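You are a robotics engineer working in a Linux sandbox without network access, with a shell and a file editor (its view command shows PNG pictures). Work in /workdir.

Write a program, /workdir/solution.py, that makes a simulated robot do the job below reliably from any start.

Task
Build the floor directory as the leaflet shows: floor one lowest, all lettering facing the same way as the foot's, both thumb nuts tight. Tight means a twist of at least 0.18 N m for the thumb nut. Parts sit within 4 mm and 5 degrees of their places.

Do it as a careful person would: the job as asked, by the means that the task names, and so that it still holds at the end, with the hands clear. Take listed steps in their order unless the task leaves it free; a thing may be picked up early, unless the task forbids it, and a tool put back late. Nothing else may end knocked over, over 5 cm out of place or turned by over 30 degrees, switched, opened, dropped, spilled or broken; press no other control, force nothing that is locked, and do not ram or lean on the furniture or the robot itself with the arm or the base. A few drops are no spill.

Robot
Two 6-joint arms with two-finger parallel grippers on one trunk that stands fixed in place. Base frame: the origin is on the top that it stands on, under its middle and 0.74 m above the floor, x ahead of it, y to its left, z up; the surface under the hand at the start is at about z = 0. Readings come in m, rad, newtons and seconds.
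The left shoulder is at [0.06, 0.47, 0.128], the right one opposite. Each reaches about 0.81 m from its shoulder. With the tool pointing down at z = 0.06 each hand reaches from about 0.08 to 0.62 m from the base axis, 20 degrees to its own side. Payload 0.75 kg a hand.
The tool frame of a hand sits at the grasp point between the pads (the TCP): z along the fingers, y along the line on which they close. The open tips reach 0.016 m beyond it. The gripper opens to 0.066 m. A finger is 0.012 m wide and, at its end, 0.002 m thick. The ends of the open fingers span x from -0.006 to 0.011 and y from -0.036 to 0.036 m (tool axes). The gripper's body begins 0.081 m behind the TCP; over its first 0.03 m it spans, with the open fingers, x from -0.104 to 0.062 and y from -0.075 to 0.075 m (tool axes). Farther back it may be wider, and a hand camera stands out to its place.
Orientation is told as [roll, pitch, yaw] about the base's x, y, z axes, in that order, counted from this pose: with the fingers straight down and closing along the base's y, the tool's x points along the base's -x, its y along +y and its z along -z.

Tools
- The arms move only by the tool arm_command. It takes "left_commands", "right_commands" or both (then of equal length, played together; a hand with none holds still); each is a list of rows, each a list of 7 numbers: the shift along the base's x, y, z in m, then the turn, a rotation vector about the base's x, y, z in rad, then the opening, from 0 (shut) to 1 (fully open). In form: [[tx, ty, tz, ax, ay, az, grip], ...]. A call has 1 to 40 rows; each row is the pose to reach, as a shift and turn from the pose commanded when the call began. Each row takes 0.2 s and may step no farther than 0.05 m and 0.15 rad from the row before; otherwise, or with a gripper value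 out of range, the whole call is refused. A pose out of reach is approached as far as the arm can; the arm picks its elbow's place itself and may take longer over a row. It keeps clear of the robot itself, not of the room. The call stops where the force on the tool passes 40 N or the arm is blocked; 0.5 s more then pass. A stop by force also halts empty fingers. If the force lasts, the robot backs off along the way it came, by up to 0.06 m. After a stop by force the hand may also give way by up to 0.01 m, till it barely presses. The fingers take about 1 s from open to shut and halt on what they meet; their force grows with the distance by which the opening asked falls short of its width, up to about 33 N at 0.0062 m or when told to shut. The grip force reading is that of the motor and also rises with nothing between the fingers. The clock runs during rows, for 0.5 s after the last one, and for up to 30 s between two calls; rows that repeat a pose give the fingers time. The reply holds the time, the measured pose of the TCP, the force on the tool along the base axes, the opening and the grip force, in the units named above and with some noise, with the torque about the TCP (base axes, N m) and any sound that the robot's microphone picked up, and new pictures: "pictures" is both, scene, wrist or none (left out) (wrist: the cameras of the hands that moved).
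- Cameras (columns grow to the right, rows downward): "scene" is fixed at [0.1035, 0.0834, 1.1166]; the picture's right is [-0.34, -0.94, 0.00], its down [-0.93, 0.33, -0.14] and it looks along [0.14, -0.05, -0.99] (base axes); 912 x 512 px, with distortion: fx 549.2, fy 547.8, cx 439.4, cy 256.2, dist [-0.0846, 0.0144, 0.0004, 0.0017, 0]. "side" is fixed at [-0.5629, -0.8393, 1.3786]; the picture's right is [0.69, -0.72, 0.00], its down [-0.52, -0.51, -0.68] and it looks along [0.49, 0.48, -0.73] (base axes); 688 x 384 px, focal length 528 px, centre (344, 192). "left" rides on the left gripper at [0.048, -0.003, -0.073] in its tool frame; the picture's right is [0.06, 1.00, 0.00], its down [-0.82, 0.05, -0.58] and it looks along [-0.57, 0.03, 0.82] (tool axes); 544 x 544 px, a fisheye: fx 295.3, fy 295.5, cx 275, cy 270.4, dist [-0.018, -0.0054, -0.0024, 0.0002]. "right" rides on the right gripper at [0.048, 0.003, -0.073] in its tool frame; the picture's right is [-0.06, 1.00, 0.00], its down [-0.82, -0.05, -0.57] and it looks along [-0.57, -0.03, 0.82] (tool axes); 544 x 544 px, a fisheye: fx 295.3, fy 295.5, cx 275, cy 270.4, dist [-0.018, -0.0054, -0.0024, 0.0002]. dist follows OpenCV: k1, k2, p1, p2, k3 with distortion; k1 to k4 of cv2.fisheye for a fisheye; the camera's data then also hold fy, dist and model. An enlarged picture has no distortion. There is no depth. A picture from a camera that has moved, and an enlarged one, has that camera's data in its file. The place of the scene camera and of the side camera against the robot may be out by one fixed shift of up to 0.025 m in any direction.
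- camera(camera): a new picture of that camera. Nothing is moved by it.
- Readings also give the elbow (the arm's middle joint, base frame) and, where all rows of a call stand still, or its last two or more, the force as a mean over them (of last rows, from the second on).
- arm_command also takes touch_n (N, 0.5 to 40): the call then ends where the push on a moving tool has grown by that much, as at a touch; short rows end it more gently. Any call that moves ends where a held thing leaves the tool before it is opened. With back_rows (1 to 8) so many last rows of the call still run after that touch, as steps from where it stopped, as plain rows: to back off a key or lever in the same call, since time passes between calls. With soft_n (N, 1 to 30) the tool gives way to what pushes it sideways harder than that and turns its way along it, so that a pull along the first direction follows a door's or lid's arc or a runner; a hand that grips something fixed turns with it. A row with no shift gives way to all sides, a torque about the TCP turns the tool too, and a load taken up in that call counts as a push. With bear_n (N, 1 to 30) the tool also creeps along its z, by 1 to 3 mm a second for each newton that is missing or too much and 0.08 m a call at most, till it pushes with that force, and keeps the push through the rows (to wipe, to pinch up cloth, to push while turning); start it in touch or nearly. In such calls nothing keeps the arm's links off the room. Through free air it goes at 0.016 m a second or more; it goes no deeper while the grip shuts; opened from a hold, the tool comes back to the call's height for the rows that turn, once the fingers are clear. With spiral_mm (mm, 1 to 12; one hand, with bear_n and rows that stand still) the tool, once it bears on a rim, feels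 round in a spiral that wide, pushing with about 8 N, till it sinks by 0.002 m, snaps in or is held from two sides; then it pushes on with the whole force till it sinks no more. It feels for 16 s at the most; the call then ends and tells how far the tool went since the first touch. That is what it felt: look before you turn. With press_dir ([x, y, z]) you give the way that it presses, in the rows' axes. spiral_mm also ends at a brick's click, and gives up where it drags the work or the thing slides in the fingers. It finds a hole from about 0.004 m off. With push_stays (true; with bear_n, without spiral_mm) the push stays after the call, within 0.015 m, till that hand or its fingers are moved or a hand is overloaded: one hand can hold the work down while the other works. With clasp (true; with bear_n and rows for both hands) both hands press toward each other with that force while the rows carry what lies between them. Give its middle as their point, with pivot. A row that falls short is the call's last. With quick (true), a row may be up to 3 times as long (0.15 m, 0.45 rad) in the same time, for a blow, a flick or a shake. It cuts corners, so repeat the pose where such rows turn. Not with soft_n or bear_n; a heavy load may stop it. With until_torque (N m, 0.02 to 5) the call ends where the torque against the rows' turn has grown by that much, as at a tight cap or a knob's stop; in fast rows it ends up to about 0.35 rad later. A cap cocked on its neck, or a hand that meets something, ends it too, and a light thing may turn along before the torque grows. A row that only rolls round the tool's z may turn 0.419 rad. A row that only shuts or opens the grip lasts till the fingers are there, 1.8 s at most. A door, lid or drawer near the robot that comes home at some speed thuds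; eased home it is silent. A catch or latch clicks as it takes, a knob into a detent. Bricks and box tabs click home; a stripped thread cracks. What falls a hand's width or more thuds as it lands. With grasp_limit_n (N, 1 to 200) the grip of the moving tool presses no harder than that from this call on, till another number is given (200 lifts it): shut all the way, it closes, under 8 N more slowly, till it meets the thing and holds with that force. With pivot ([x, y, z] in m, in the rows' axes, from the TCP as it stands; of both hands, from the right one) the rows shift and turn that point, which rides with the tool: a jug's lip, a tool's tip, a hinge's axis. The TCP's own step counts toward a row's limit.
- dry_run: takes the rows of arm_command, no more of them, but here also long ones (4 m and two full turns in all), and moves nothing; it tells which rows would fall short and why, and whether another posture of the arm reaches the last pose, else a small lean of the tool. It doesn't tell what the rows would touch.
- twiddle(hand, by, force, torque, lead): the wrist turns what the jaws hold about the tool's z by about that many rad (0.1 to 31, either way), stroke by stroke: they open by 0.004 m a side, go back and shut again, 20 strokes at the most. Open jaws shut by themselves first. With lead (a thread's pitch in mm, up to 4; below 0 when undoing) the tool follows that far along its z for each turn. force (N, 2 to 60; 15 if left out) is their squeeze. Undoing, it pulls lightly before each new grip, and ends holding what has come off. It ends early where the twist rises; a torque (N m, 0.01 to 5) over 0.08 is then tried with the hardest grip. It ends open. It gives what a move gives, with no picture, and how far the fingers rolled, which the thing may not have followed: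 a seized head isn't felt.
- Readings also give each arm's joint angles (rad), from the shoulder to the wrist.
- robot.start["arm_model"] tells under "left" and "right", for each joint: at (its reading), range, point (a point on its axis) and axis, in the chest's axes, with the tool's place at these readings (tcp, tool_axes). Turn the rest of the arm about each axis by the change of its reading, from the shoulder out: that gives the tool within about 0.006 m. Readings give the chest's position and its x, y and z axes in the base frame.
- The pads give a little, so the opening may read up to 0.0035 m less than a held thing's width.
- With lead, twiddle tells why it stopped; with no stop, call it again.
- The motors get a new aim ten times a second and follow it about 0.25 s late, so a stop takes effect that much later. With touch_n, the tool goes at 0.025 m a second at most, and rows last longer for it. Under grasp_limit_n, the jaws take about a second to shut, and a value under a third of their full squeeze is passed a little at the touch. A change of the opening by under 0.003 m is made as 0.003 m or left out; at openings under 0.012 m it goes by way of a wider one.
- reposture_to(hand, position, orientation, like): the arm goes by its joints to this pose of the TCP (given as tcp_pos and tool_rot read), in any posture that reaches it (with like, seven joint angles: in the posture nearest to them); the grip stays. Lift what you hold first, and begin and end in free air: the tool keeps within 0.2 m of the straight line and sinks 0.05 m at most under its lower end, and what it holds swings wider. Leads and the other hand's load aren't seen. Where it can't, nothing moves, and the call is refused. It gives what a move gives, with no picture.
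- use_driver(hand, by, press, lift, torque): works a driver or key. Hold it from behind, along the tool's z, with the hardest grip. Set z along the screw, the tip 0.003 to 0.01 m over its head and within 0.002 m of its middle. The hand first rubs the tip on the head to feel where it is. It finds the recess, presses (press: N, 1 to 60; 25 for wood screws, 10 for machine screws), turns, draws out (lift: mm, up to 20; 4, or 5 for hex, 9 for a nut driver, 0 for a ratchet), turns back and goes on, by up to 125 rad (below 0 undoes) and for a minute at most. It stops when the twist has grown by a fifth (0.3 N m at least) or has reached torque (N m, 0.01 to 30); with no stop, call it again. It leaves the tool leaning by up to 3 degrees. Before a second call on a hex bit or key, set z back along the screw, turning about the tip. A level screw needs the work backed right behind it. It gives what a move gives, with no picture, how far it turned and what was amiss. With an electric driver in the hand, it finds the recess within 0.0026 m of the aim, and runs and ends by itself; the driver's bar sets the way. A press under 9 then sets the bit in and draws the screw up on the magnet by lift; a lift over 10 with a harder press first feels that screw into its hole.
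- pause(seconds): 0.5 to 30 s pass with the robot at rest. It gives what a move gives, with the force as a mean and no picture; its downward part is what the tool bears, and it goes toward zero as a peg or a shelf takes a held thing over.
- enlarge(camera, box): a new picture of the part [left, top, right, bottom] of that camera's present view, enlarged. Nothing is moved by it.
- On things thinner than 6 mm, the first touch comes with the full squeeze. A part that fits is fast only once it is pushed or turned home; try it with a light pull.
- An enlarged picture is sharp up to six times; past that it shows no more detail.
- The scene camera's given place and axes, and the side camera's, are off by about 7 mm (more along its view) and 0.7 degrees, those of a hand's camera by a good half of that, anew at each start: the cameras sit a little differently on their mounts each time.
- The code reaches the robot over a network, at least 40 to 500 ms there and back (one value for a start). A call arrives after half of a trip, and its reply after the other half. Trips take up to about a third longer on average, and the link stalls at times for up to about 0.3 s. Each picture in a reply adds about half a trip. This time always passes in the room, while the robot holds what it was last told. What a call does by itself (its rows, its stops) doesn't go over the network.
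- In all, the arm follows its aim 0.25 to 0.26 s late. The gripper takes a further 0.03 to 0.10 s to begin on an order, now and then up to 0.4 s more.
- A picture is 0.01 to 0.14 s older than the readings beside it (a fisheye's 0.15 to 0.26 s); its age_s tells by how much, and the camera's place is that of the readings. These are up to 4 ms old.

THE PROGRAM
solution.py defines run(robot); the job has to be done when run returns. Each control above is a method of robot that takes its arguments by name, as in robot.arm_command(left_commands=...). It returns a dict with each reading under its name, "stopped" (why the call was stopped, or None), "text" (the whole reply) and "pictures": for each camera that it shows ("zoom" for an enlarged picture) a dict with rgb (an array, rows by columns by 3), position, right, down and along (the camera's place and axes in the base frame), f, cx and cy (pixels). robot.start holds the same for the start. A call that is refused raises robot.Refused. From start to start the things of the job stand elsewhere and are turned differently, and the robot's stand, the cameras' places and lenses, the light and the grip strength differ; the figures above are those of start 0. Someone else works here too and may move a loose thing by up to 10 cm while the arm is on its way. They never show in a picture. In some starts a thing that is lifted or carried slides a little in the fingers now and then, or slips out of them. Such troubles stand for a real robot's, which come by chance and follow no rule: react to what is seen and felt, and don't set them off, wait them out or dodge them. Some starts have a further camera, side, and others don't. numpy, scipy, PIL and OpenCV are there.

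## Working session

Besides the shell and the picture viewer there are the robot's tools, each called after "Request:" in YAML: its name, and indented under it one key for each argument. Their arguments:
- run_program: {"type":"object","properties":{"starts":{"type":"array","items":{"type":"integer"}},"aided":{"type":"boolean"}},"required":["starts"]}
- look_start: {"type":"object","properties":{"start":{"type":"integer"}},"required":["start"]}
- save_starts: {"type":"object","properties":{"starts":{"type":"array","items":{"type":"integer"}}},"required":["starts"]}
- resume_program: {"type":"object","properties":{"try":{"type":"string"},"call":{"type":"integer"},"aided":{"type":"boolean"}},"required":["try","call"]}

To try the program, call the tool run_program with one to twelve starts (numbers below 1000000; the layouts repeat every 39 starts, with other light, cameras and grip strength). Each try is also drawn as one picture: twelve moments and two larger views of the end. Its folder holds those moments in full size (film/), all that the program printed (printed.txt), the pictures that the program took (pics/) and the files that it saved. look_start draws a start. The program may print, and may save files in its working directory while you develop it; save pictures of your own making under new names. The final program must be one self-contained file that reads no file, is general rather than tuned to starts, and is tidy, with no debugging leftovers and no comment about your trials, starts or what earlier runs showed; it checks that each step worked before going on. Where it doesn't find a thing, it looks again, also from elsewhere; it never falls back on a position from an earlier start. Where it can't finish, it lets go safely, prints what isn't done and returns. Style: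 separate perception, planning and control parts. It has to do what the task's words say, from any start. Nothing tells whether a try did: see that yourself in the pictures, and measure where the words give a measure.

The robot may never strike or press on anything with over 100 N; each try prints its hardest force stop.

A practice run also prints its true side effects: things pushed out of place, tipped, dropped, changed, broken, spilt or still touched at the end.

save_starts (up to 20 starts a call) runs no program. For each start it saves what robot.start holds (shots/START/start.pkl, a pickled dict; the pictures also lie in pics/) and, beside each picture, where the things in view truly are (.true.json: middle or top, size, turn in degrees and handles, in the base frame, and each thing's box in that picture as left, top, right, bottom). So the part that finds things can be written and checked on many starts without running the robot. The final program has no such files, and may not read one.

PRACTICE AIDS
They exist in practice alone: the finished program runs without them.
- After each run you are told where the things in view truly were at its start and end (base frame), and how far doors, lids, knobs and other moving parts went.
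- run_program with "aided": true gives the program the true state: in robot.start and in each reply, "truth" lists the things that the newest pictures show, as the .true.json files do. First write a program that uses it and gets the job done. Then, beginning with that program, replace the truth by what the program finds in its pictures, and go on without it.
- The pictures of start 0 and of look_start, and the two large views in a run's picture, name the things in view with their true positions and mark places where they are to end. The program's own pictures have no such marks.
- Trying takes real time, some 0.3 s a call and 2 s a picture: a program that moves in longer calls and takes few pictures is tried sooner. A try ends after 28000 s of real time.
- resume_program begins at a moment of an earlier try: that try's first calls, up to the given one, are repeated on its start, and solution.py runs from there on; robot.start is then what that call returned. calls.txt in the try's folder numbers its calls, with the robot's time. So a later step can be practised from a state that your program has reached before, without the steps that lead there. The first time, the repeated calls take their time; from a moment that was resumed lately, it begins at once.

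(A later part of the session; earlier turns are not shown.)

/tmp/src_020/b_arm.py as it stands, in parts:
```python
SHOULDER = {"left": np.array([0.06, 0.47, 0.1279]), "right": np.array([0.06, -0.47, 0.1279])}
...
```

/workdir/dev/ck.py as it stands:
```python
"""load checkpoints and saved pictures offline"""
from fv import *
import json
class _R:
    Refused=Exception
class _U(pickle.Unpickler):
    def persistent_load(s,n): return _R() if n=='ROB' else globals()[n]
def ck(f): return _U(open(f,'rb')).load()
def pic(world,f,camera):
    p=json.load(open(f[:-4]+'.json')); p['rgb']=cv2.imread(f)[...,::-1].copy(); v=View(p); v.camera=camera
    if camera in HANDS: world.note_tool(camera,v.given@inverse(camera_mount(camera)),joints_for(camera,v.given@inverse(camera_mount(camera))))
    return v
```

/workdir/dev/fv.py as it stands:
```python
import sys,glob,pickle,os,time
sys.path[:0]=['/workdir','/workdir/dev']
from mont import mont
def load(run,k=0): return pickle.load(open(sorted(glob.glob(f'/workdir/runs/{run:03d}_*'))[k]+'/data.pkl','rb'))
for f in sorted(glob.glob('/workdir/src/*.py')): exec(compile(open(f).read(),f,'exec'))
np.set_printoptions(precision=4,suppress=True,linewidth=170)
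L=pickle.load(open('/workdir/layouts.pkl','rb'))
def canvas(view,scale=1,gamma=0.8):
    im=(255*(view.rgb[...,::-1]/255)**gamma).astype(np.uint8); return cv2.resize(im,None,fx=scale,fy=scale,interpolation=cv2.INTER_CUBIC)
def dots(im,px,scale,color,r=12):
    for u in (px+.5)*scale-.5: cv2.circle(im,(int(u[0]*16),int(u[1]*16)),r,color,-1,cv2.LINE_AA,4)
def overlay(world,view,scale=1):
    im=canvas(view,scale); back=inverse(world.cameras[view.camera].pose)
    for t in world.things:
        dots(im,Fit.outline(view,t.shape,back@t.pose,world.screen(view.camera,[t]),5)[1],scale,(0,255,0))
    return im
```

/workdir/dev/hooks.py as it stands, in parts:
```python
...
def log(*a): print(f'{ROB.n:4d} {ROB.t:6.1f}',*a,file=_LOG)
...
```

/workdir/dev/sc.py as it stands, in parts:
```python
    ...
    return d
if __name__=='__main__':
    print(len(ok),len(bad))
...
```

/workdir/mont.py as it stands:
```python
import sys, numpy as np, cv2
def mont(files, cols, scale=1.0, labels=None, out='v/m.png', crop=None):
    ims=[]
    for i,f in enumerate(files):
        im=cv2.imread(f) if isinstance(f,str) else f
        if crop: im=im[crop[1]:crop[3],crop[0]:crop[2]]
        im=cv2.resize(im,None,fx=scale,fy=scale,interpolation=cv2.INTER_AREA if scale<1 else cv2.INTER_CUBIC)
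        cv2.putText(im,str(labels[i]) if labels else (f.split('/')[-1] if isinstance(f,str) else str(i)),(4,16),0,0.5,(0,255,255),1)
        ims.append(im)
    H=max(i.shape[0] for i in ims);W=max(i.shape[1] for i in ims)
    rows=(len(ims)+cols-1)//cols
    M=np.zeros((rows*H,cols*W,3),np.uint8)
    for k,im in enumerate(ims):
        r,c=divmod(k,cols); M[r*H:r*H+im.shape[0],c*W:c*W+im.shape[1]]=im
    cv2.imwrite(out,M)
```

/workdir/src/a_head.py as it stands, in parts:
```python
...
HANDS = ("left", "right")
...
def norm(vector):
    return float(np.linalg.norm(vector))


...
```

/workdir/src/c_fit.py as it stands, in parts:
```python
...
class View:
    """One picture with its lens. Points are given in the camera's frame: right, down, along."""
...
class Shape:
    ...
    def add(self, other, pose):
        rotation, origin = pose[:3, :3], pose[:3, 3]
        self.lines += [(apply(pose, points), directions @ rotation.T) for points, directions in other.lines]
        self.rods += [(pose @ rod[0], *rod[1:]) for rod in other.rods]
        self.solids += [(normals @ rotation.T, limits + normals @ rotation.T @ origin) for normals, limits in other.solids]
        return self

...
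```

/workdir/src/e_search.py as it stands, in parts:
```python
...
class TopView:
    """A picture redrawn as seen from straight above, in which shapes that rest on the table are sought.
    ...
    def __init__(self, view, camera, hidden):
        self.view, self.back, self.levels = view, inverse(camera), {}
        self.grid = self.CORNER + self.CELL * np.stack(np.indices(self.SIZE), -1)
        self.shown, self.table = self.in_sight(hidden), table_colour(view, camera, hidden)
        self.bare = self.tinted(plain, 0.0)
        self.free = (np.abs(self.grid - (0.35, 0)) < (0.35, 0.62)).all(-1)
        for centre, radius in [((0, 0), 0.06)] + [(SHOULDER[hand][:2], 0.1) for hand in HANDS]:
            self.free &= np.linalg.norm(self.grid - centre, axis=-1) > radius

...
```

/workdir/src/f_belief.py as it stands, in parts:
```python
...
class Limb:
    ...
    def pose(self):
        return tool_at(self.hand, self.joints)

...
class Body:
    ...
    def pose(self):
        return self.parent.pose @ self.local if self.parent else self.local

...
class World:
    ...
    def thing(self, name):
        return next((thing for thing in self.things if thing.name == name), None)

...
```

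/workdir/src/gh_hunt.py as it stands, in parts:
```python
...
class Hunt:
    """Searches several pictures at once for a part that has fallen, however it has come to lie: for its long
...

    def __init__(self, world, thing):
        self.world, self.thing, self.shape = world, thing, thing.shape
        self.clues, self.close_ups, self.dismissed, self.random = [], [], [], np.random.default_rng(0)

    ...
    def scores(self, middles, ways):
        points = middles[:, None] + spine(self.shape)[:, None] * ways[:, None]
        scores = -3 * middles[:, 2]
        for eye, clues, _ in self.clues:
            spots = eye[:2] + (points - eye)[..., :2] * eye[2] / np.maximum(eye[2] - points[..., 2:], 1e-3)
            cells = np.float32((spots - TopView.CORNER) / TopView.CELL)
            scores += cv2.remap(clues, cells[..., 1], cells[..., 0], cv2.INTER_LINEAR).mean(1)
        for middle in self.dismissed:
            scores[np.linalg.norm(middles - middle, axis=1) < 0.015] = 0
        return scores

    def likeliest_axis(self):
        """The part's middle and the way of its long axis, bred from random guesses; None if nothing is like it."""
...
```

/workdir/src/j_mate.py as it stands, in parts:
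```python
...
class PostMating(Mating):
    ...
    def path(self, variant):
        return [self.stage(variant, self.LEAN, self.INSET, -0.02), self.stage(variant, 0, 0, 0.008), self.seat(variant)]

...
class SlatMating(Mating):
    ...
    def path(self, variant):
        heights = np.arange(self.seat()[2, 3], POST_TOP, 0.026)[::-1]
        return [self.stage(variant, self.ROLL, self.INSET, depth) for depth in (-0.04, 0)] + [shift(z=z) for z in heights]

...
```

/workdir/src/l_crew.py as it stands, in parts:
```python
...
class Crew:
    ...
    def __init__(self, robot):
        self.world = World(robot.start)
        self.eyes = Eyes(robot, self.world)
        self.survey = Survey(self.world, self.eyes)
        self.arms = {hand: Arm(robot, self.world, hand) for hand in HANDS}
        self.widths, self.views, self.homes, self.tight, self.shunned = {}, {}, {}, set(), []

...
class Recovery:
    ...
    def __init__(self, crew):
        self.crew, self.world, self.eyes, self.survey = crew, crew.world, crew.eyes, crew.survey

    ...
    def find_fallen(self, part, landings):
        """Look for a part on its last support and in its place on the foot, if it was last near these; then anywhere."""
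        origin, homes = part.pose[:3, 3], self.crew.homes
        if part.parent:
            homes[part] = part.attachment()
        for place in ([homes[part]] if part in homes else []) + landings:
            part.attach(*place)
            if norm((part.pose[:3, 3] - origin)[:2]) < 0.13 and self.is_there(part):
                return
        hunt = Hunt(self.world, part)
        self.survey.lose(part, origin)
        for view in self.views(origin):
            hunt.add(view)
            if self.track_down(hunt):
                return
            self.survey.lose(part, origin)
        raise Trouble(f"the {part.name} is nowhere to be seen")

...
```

```bash
cd /workdir && awk '$1>=60 && $1<=92' runs/029_start113/log.txt | cut -c1-170 | head -90
```

```text
  61  131.3   fit right first post  n=119 m=0.94 |x|=0.8 [-2.3  0.1 -0.9] [0.1 0.7 0.3]
  61  131.3 BROUGHT ('right', (1, array([-1,  1,  0])))
  61  131.3 CHECKPOINT brought real 172
  62  131.3   fit scene foot        n=220 m=0.98 |x|=0.2 [ 0.   0.1 -0.3] [ 0.1 -0.  -0. ]
  62  131.3   fit scene rack        n=722 m=0.81 |x|=0.4 [0.  0.  0.2] [ 0.1 -0.  -0. ]
  62  131.3   fit scene rail        n= 53 m=0.87 |x|=0.1 [ 0.   0.1 -0.2] [-0.  0. -0.]
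  62  131.3   fit scene first nut   n= 16 m=1.00 |x|=0.1 [ 0.  -0.1  0. ] [ 0.  0. -0.]
  62  131.3   fit scene holder      n= 54 m=0.89 |x|=0.2 [ 0.1  0.2 -0.2] [0. 0. 0.]
  62  131.3   fit scene second nut  n= 16 m=1.00 |x|=0.0 [-0.  -0.  -0.1] [-0.  0.  0.]
  63  135.3 DROP first post [ 332.9 -296.4  168.2]
  65  138.5 TROUBLE dropped ['fit', 'work', 'go', 'travel', 'follow', '_send2']
  65  138.5 RECOVER []
  65  138.5 CHECKPOINT trouble real 182
  67  142.4  LOSE first post [ 358.1 -271.5   76.6]
  69  143.8   fit scene foot        n=220 m=0.98 |x|=0.2 [ 0.   0.  -0.2] [ 0.  0. -0.]
  69  143.8   fit scene rack        n=723 m=0.82 |x|=0.3 [ 0.  -0.   0.2] [ 0.1 -0.  -0. ]
  69  143.8   fit scene rail        n= 45 m=0.84 |x|=0.1 [ 0.1  0.1 -0.3] [-0.  0. -0.]
  69  143.8   fit scene first nut   n= 16 m=1.00 |x|=0.1 [-0. -0.  0.] [ 0.  0. -0.]
  69  143.8   fit scene holder      n= 47 m=0.91 |x|=0.2 [ 0.1  0.1 -0.1] [ 0. -0.  0.]
  69  143.8   fit scene second nut  n= 16 m=0.06 |x|=0.0 [-0.  0. -0.] [-0.  0.  0.]
  69  143.8   fit scene second nut  n= 16 m=0.06 |x|=0.0 [-0.  0. -0.] [-0.  0.  0.]
  69  143.8   fit scene second nut  n= 15 m=0.33 |x|=1.1 [-9.2 -1.5  0. ] [-0. -0.  0.]
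  69  143.8   CATCHUP second nut False
  69  143.8   fit scene second nut  n= 16 m=0.75 |x|=0.4 [1.2 1.2 0.1] [0.  0.1 0. ]
  69  143.8  RELOCATE scene second nut True [ 190.9 -389.     0. ] [ -0.   0. 180.]
  70  147.6  travel left [340.3 562.1 320.7] err [-0.3 -2.1 -0.7]
  71  153.0  travel right [ 339.8 -559.5  321.8] err [ 0.2 -0.5 -1.8]
  72  153.0   fit scene foot        n=220 m=0.98 |x|=0.2 [ 0.   0.  -0.2] [ 0. -0. -0.]
  72  153.0   fit scene rack        n=729 m=0.83 |x|=0.3 [-0.   0.1 -0.1] [ 0.1 -0.  -0. ]
  72  153.0   fit scene rail        n=174 m=0.93 |x|=0.3 [ 0.1  0.2 -0.2] [-0.   0.  -0.1]
  72  153.0   fit scene first nut   n= 16 m=1.00 |x|=0.0 [ 0. -0.  0.] [ 0.  0. -0.]
  72  153.0   fit scene holder      n= 68 m=0.91 |x|=0.2 [0.  0.  0.1] [ 0. -0.  0.]
  72  153.0   fit scene second nut  n= 16 m=0.75 |x|=0.2 [ 0.3  0.3 -0. ] [0. 0. 0.]
  73  157.4  travel right [ 239.4 -322.   306.3] err [-0.   0.3 -1. ]
  74  157.4   fit right holder      n= 94 m=0.93 |x|=0.2 [ 0.1  0.2 -0.2] [ 0. -0.  0.]
  75  157.4   fit right first post  n=404 m=0.11 |x|=0.9 [ 0.6 -0.8  0.3] [-0.6 -2.  -0.1]
  75  157.4   fit right holder      n=262 m=0.94 |x|=0.6 [-0.1  0.  -0.1] [ 0.1 -0.  -0. ]
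  75  157.4   fit right holder      n=262 m=0.94 |x|=0.6 [-0.1  0.  -0.1] [ 0.1 -0.1 -0. ]
  75  157.4   CATCHUP holder False
  75  157.4   fit right first post  n=404 m=0.11 |x|=0.9 [ 0.6 -0.8  0.3] [-0.6 -2.  -0.1]
  75  157.4   fit right first post  n=404 m=0.11 |x|=0.9 [ 0.6 -0.8  0.3] [-0.6 -2.  -0.1]
  75  157.4   CATCHUP first post False
  75  157.4  IS_THERE False first post holder [-35.1   0.2   6.2] [  0.2   0.2 -89.9] []
  76  161.4  travel right [ 257.2 -230.5  306.8] err [ 0.2 -0.6  0. ]
  77  161.4   fit right foot        n=376 m=0.81 |x|=0.4 [-0. -0.  0.] [0.1 0.1 0. ]
  78  161.4   fit right first post  n=209 m=0.20 |x|=2.4 [ 0.2 -0.4  3.7] [ 0.5  1.4 -0.3]
  78  161.4   fit right foot        n=536 m=0.70 |x|=1.2 [-0.1  0.9 -0.9] [ 0.  -0.2 -0.1]
  78  161.4   fit right foot        n=535 m=0.69 |x|=0.9 [-0.1  0.9 -0.9] [ 0.  -0.2 -0.1]
  78  161.4   CATCHUP foot False
  78  161.4   CATCHUP first post False
  78  161.4  IS_THERE False first post foot [108.   0.   8.] [  0.   0. 180.] []
  78  161.4  LOSE first post [ 358.1 -271.5 -500. ]
  79  161.4   clues scene 5691
  79  161.4   AXIS (array([549.9, 585.4,  10. ]), [0.99, 0.14, 0.0], [1.29])
  80  168.0  travel left [445.8 580.6 163. ] err [ 1.2 -0.3 -1. ]
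  81  168.0   clues left 2136
  83  174.3  travel left [489.5 493.8 145.3] err [-0.3  0.9 -0.2]
  84  174.3   clues left 3662
  85  174.3   AXIS (array([577.6, 569.5,  18.9]), [-1.0, -0.03, 0.09], [3.6])
  85  174.3   fit roll [(300, 0.18), (327, 0.36)] -146 [576.  558.6   9.2] [0.98, -0.19, -0.0]
  85  174.3   fit roll [(167, 0.29), (178, 0.58)] -43 [595.6 563.   10.1] [-0.99, 0.1, 0.01]
  85  174.3   fit roll [(295, 0.04), (303, 0.36)] -152 [580.1 563.8  15.1] [0.99, 0.11, -0.09]
  85  174.3   fit roll [(168, 0.06), (139, 0.45)] -75 [587.2 562.7  17.1] [-0.99, 0.12, 0.1]
  85  174.3   fit roll [(165, 0.62), (275, 0.4)] -57 [580.5 549.7  18.8] [0.45, 0.89, -0.01]
  85  174.3   fit roll [(170, 0.04), (198, 0.3)] -102 [564.2 569.2  24.3] [-0.89, 0.45, 0.11]
  85  174.3   fit roll [(156, 0.29), (125, 0.43)] -50 [590.1 561.7   8.5] [-0.11, 0.99, 0.0]
  85  174.3   fit roll [(304, 0.17), (280, 0.7)] -75 [583.6 561.8   9.5] [0.18, 0.98, 0.01]
  85  174.3   fit roll [(160, 0.06), (161, 0.6)] -51 [590.2 563.7  16.3] [-0.11, 0.99, -0.1]
  85  174.3   fit roll [(263, 0.07), (180, 0.32)] -138 [590.9 563.1  13.3] [0.03, 1.0, 0.07]
  85  174.3   fit roll [(158, 0.07), (175, 0.54)] -57 [577.9 563.5  13.7] [-0.25, 0.96, -0.09]
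  85  174.3   fit roll [(302, 0.07), (262, 0.4)] -154 [587.2 564.7   7.7] [0.56, 0.82, 0.09]
  85  174.3   fit roll [(160, 0.29), (129, 0.44)] -44 [574.5 561.7   8.4] [-0.99, -0.11, 0.01]
  85  174.3   fit roll [(274, 0.2), (355, 0.28)] -138 [569.5 551.9  19.6] [0.98, -0.18, 0.01]
  85  174.3   fit roll [(161, 0.09), (161, 0.6)] -50 [586.8 563.8  16.5] [-0.99, -0.11, -0.1]
  85  174.3   fit roll [(306, 0.07), (305, 0.37)] -161 [592.  563.3  13.1] [0.99, -0.12, 0.06]
  85  174.3   fit roll [(152, 0.32), (169, 0.32)] -79 [587.5 564.7   0.2] [-0.69, -0.73, -0.01]
  85  174.3   fit roll [(177, 0.64), (316, 0.42)] -70 [565.4 549.6  17.5] [0.44, -0.9, 0.0]
  85  174.3   fit roll [(244, 0.14), (239, 0.73)] -61 [594.3 562.3   4.2] [0.11, -0.99, -0.09]
  85  174.3   fit roll [(177, 0.11), (279, 0.57)] -58 [578.9 546.1  21.2] [-0.02, -1.0, 0.08]
  85  174.3   fit roll [(294, 0.09), (246, 0.72)] -80 [578.4 563.2   9.7] [0.11, -0.98, -0.15]
  85  174.3   fit roll [(167, 0.1), (179, 0.58)] -67 [592.1 563.3  12.6] [-0.11, -0.99, 0.06]
  85  174.3   fit roll [(294, 0.04), (253, 0.7)] -130 [580.3 563.4  13.7] [0.3, -0.95, -0.11]
  85  174.3   fit roll [(165, 0.06), (180, 0.34)] -96 [589.6 566.8  16.7] [-0.49, -0.87, 0.06]
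  85  174.3  TRACKED False first post [549.9 585.4  10. ] up [1.0, 0.0, 0.0] yaw 8 []
  85  174.3  LOSE first post [ 358.1 -271.5 -500. ]
  86  180.4  travel right [ 261.6 -274.8  259. ] err [0.8 0.4 0.7]
  87  180.4   clues right 1287
  87  180.4   AXIS (array([577. , 582.1,  10.5]), [0.99, 0.16, -0.01], [3.58])
  88  186.1  travel left [475.7 562.9 162.1] err [-0.5  0.8  0.7]
  89  186.1   clues left 2476
```

```bash
cd /workdir && python3 -c "
from mont import mont
import glob,cv2
h=sorted(glob.glob('runs/029_start113/h_*.png'))[:6]
print(h)
mont(h,3,0.9,None,'v/a.png')"; ls runs/029_start113/pics | grep png | sed -n 18,40p | tr '\n' ' '
```

```text
['runs/029_start113/h_0079.png', 'runs/029_start113/h_0081.png', 'runs/029_start113/h_0084.png', 'runs/029_start113/h_0087.png', 'runs/029_start113/h_0089.png', 'runs/029_start113/h_0092.png']
045_right.png 047_right.png 058_scene.png 063_scene.png 065_right.png 066_zoom.png 071_right.png 073_right.png 079_right.png 080_scene.png 088_scene.png 092_scene.png 094_right.png 095_zoom.png 097_right.png 099_zoom.png 100_scene.png 102_left.png 103_zoom.png 106_left.png 107_left.png 109_right.png 112_left.png 
```

View /workdir/v/a.png

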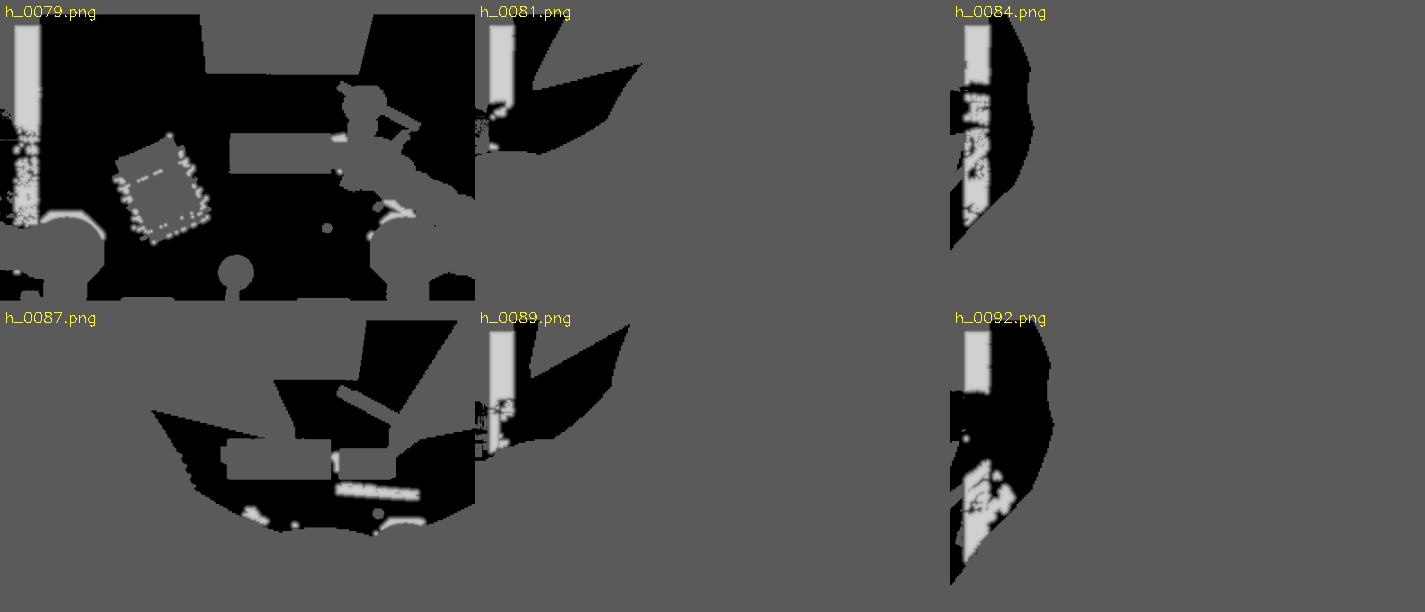

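```bash
cd /workdir && ls shots | wc -l && cat > dev/t1.py <<'E'
from fv import *
ims=[]
for d in sorted(glob.glob('/workdir/shots/*'))[:60]:
    s=pickle.load(open(d+'/start.pkl','rb')); v=View(s['pictures']['scene']); t=TopView(v,v.given,lambda p:np.zeros(len(p),bool))
    ims.append(np.maximum(t.bare,0))
a=np.mean(ims,0); print(len(ims))
print([(round(t.grid[0,j,1],2),round(float(a[150:270,j].mean()),2)) for j in list(range(0,80,4))+list(range(448,528,4))])
print([(round(t.grid[i,0,0],2),round(float(a[i,np.r_[80:130,400:450]].mean()),2)) for i in range(260,340,4)])
cv2.imwrite('/workdir/v/a.png',cv2.resize(np.uint8(255*a)[::-1,::-1],None,fx=1.5,fy=1.5))
E
cd dev; python3 t1.py
```

```text
39
39
[(np.float64(-0.66), 0.47), (np.float64(-0.65), 0.53), (np.float64(-0.64), 0.55), (np.float64(-0.63), 0.58), (np.float64(-0.62), 0.6), (np.float64(-0.61), 0.64), (np.float64(-0.6), 0.66), (np.float64(-0.59), 0.73), (np.float64(-0.58), 0.77), (np.float64(-0.57), 0.81), (np.float64(-0.56), 0.83), (np.float64(-0.55), 0.85), (np.float64(-0.54), 0.85), (np.float64(-0.53), 0.87), (np.float64(-0.52), 0.87), (np.float64(-0.51), 0.87), (np.float64(-0.5), 0.85), (np.float64(-0.49), 0.84), (np.float64(-0.48), 0.85), (np.float64(-0.47), 0.85), (np.float64(0.46), 0.58), (np.float64(0.47), 0.57), (np.float64(0.48), 0.57), (np.float64(0.49), 0.57), (np.float64(0.5), 0.57), (np.float64(0.51), 0.56), (np.float64(0.52), 0.57), (np.float64(0.53), 0.56), (np.float64(0.54), 0.57), (np.float64(0.55), 0.55), (np.float64(0.56), 0.52), (np.float64(0.57), 0.49), (np.float64(0.58), 0.44), (np.float64(0.59), 0.39), (np.float64(0.6), 0.33), (np.float64(0.61), 0.29), (np.float64(0.62), 0.24), (np.float64(0.63), 0.22), (np.float64(0.64), 0.22), (np.float64(0.65), 0.22)]
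[(np.float64(0.57), 0.74), (np.float64(0.58), 0.75), (np.float64(0.59), 0.77), (np.float64(0.6), 0.77), (np.float64(0.61), 0.77), (np.float64(0.62), 0.78), (np.float64(0.63), 0.79), (np.float64(0.64), 0.81), (np.float64(0.65), 0.82), (np.float64(0.66), 0.83), (np.float64(0.67), 0.84), (np.float64(0.68), 0.83), (np.float64(0.69), 0.82), (np.float64(0.7), 0.8), (np.float64(0.71), 0.74), (np.float64(0.72), 0.71), (np.float64(0.73), 0.0), (np.float64(0.74), 0.0), (np.float64(0.75), 0.0), (np.float64(0.76), 0.0)]
```

View /workdir/v/a.png

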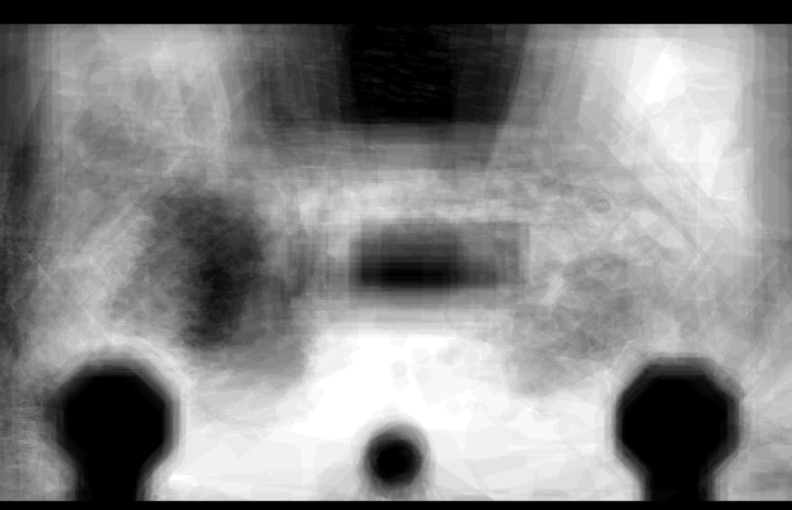

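```bash
cd /workdir && python3 - <<'E'
import sys,re; sys.path.insert(0,'dev'); from ed import *
sub('e','''        self.free = (np.abs(self.grid - (0.35, 0)) < (0.35, 0.62)).all(-1)
        for centre, radius in [((0, 0), 0.06)] + [(SHOULDER[hand][:2], 0.1) for hand in HANDS]:''','''        self.free = (np.abs(self.grid - (0.33, 0)) < (0.33, 0.545)).all(-1)
        for centre, radius in [((0, 0), 0.06)] + [(SHOULDER[hand][:2], 0.115) for hand in HANDS]:''')
sub('gh','''    def __init__(self, world, thing):
        self.world, self.thing, self.shape = world, thing, thing.shape
''','''    def __init__(self, world, thing, origin):
        self.world, self.thing, self.shape, self.origin = world, thing, thing.shape, origin
''')
sub('gh','''        scores = -3 * middles[:, 2]
''','''        scores = -3 * middles[:, 2] - np.maximum(np.linalg.norm((middles - self.origin)[:, :2], axis=1) - 0.15, 0)
''')
sub('l','Hunt(self.world, part)','Hunt(self.world, part, origin)')
E
cat > dev/h1.py <<'E'
"""offline hunts: h1.py run firstcall lastcall"""
from ck import *
def hv(f):
    w,t,v=ck(f); v2=View.__new__(View); v2.__dict__.update(v.__dict__)
    v2.tone = cv2.GaussianBlur(np.sqrt(v.rgb.astype(np.float32) / 255 + 0.01), (0, 0), 0.7)
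    v2.logs = cv2.GaussianBlur(np.log(v.rgb.astype(np.float32) + 8), (0, 0), 0.7)
    return w,t,v2
def clue(h): return np.uint8(np.clip(90+90*h.clues[-1][1],0,255))[::-1,::-1][...,None].repeat(3,2)
if __name__=='__main__':
    ims=[];lab=[]
    for run in sys.argv[1:]:
        for f in sorted(glob.glob(f'/workdir/runs/{run}/hv_*.pkl')):
            w,t,v=hv(f)
            if v.camera!='scene': continue
            t0=time.time(); h=Hunt(w,t,t.pose[:3,3]); h.add(v); t1=time.time(); a=h.likeliest_axis(); print(f[-8:-4],t.name,a,round(t1-t0,1),round(time.time()-t1,1))
            ims.append(clue(h)); lab.append(f[-8:-4]+t.name)
    mont(ims[:12],3,.8,lab,'/workdir/v/a.png')
E
cd dev; python3 -c "
from fv import *
print(type(L),list(L[0].keys()) if isinstance(L[0],dict) else L[0][:2])"; python3 h1.py 029_start113 029_start140
```

```text
<class 'dict'> [{'name': 'grooved post', 'centre': [0.367, -0.211, 0.123], 'size': [0.02, 0.02, 0.233], 'yaw': -166.0, 'tilt': 0, 'foot_top_z': [0.006, 0.24], 'box': [-45, 183, -6, 222]}, {'name': 'grooved post', 'centre': [0.384, -0.279, 0.123], 'size': [0.02, 0.02, 0.233], 'yaw': -76.0, 'tilt': 0, 'foot_top_z': [0.006, 0.24]}]
0079 first post (array([ 0.1854, -0.3966,  0.1038]), array([ 0.1553, -0.3214, -0.9341])) 2.0 0.2
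0234 first post (array([ 0.1855, -0.3967,  0.1037]), array([ 0.1517, -0.3217, -0.9346])) 1.8 0.2
0322 first post None 2.4 0.3
0471 first post (array([0.2447, 0.2895, 0.1035]), array([-0.2027, -0.2985,  0.9326])) 3.2 0.2
0621 first post (array([0.245 , 0.2894, 0.1034]), array([-0.2038, -0.2997,  0.932 ])) 1.9 0.2
0771 first post (array([0.2423, 0.2871, 0.1036]), array([-0.2018, -0.2963,  0.9335])) 2.1 0.2
0074 first post (array([ 0.5578, -0.0535,  0.0101]), array([ 0.053 , -0.9986,  0.0008])) 1.5 0.2
0226 first post (array([ 0.5577, -0.059 ,  0.0102]), array([-0.0537,  0.9986, -0.0018])) 1.6 0.2
0324 second post (array([ 0.5572, -0.0493,  0.0101]), array([-0.053 ,  0.9986, -0.0005])) 1.7 0.2
0484 orange None 1.5 0.0
0590 yellow (array([0.2992, 0.0278, 0.003 ]), array([-0.035 , -0.9994, -0.0002])) 1.1 0.2
```

View /workdir/v/a.png

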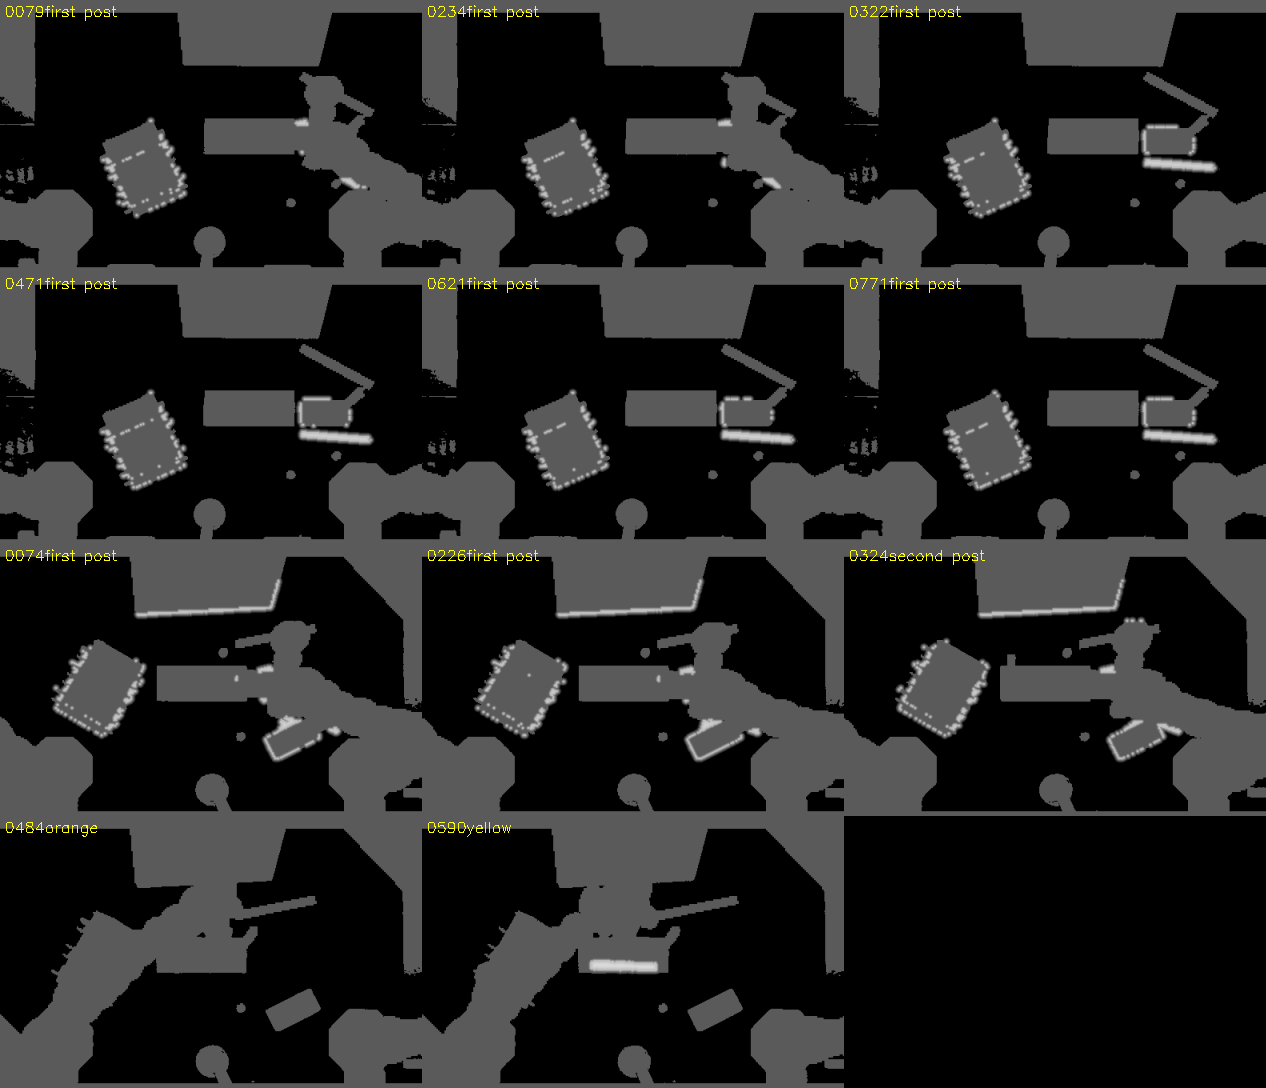

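```bash
cd /workdir && for r in 029_start113 029_start140; do grep -n "TRACKED True" runs/$r/log.txt | while IFS=: read n rest; do echo "$rest" | cut -c1-250; head -$n runs/$r/log.txt | tail -45 | grep "AXIS" | tail -2| cut -c1-200; head -$n runs/$r/log.txt | tail -45 | grep "fit roll" | sort -t']' -k2 -n -r | head -3; done; done; grep -v " fit " runs/029_start140/log.txt | awk '$1>=1 && $1<=6' | cut -c1-200
```

```text
 312  824.6  TRACKED True first post [625.8 558.4  12.8] up [-1.0, 0.08, 0.02] yaw 75 []
 312  824.6   AXIS (array([613.3, 571. ,  10.1]), [0.99, -0.12, -0.0], [17.72])
 312  824.6   fit roll [(121, 0.64), (324, 0.75)] 87 [626.2 558.9  10.3] [-0.11, -0.99, 0.02]
 312  824.6   fit roll [(126, 0.62), (331, 0.73)] 86 [620.6 558.9  10.7] [-0.1, -0.99, 0.02]
 312  824.6   fit roll [(141, 0.57), (359, 0.7)] 78 [613.  559.    9.5] [-0.11, 0.99, -0.02]
 248  543.9  TRACKED True first post [ 273.8 -152.4   35.8] up [0.98, 0.01, -0.21] yaw -121 [('grooved post', [269.0, -162.0, 30.0], [20.0, 20.0, 233.0], -124.0)]
 242  534.5   AXIS (array([ 260.3, -171.4,   38.2]), [-0.51, -0.81, -0.28], [4.26])
 248  543.9   AXIS (array([ 270.5, -155. ,   43.9]), [0.52, 0.83, 0.21], [6.72])
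 248  543.9   fit roll [(278, 0.97), (318, 0.99)] 252 [ 273.5 -153.9   35.2] [0.98, 0.02, -0.22]
 248  543.9   fit roll [(278, 0.95), (317, 0.99)] 250 [ 273.6 -154.    35.2] [0.98, 0.02, -0.22]
 248  543.9   fit roll [(278, 0.95), (319, 0.99)] 249 [ 273.5 -154.    35.2] [0.98, 0.02, -0.22]
 363  760.9  TRACKED True second post [ 275.8 -173.9   39.9] up [1.0, 0.01, -0.08] yaw -113 [('grooved post', [272.0, -183.0, 40.0], [20.0, 20.0, 233.0], -90.0)]
 357  750.0   AXIS (array([ 281.7, -170.3,   51.7]), [0.5, 0.86, 0.01], [3.88])
 363  760.9   AXIS (array([ 281. , -172.8,   52. ]), [0.54, 0.84, 0.05], [6.2])
 363  760.9   fit roll [(455, 0.89), (376, 0.97)] 273 [ 276.8 -175.1   41.4] [1.0, -0.01, -0.07]
 363  760.9   fit roll [(439, 0.88), (370, 0.96)] 258 [ 276.5 -174.9   41.9] [1.0, 0.01, 0.06]
 363  760.9   fit roll [(251, 0.93), (204, 0.94)] 170 [ 276.6 -175.1   41.6] [-1.0, -0.0, -0.07]
 492  993.6  TRACKED True orange [422.   37.9   3.5] up [-0.0, -1.0, -0.01] yaw -102 [('floor slat', [420.0, 39.0, 3.0], [208.0, 6.0, 26.0], -102.0)]
 486  981.8   AXIS (array([418.5,  44. ,   5.4]), [-0.15, -0.99, -0.02], [1.19])
 492  993.6   AXIS (array([416.2,  44.6,   7.1]), [0.18, 0.98, 0.0], [3.09])
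 492  993.6   fit roll [(176, 0.99), (140, 0.97)] 145 [421.9  37.6   3.4] [-0.0, 1.0, -0.01]
 492  993.6   fit roll [(176, 0.97), (141, 0.98)] 144 [422.   37.5   3.3] [-0.0, 1.0, 0.02]
 492  993.6   fit roll [(176, 0.99), (140, 0.99)] 143 [421.8  37.6   3.5] [-0.0, 1.0, -0.03]
 596 1173.8  TRACKED True yellow [299.5  26.9  11.1] up [0.01, 0.79, -0.62] yaw -92 [('floor slat', [292.0, 28.0, 11.0], [208.0, 6.0, 26.0], -92.0), ('sign foot', [330.0, 30.0, 18.0], [280.0, 110.0, 36.0], -90.0)]
 590 1164.3   AXIS (array([299.2,  27.8,   3. ]), [-0.03, -1.0, -0.0], [1.38])
 596 1173.8   AXIS (array([300.7,  25.5,   3.1]), [-0.03, -1.0, -0.0], [4.15])
 596 1173.8   fit roll [(117, 0.97), (68, 0.99)] 97 [299.7  26.5   2.1] [0.01, 0.78, -0.62]
 596 1173.8   fit roll [(79, 0.97), (71, 0.97)] 79 [297.9  26.5   4. ] [0.02, 0.85, -0.52]
 596 1173.8   fit roll [(156, 0.8), (138, 0.8)] 74 [308.3  26.6   9.8] [0.02, 0.35, 0.94]
   2    2.1 TEXT left hand out of reach, approached as far as the arm can: row 3 (row 3: joint 5 at its end (1 is at the shoulder); short by 0.011 m and 0.0 rad)
   2    2.1 TROUBLE a row fell short ['run', 'work', 'persist', 'find_cameras', 'follow', '_send2', 'send']
   2    2.1 RECOVER []
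   2    2.1 CHECKPOINT trouble real 2
```

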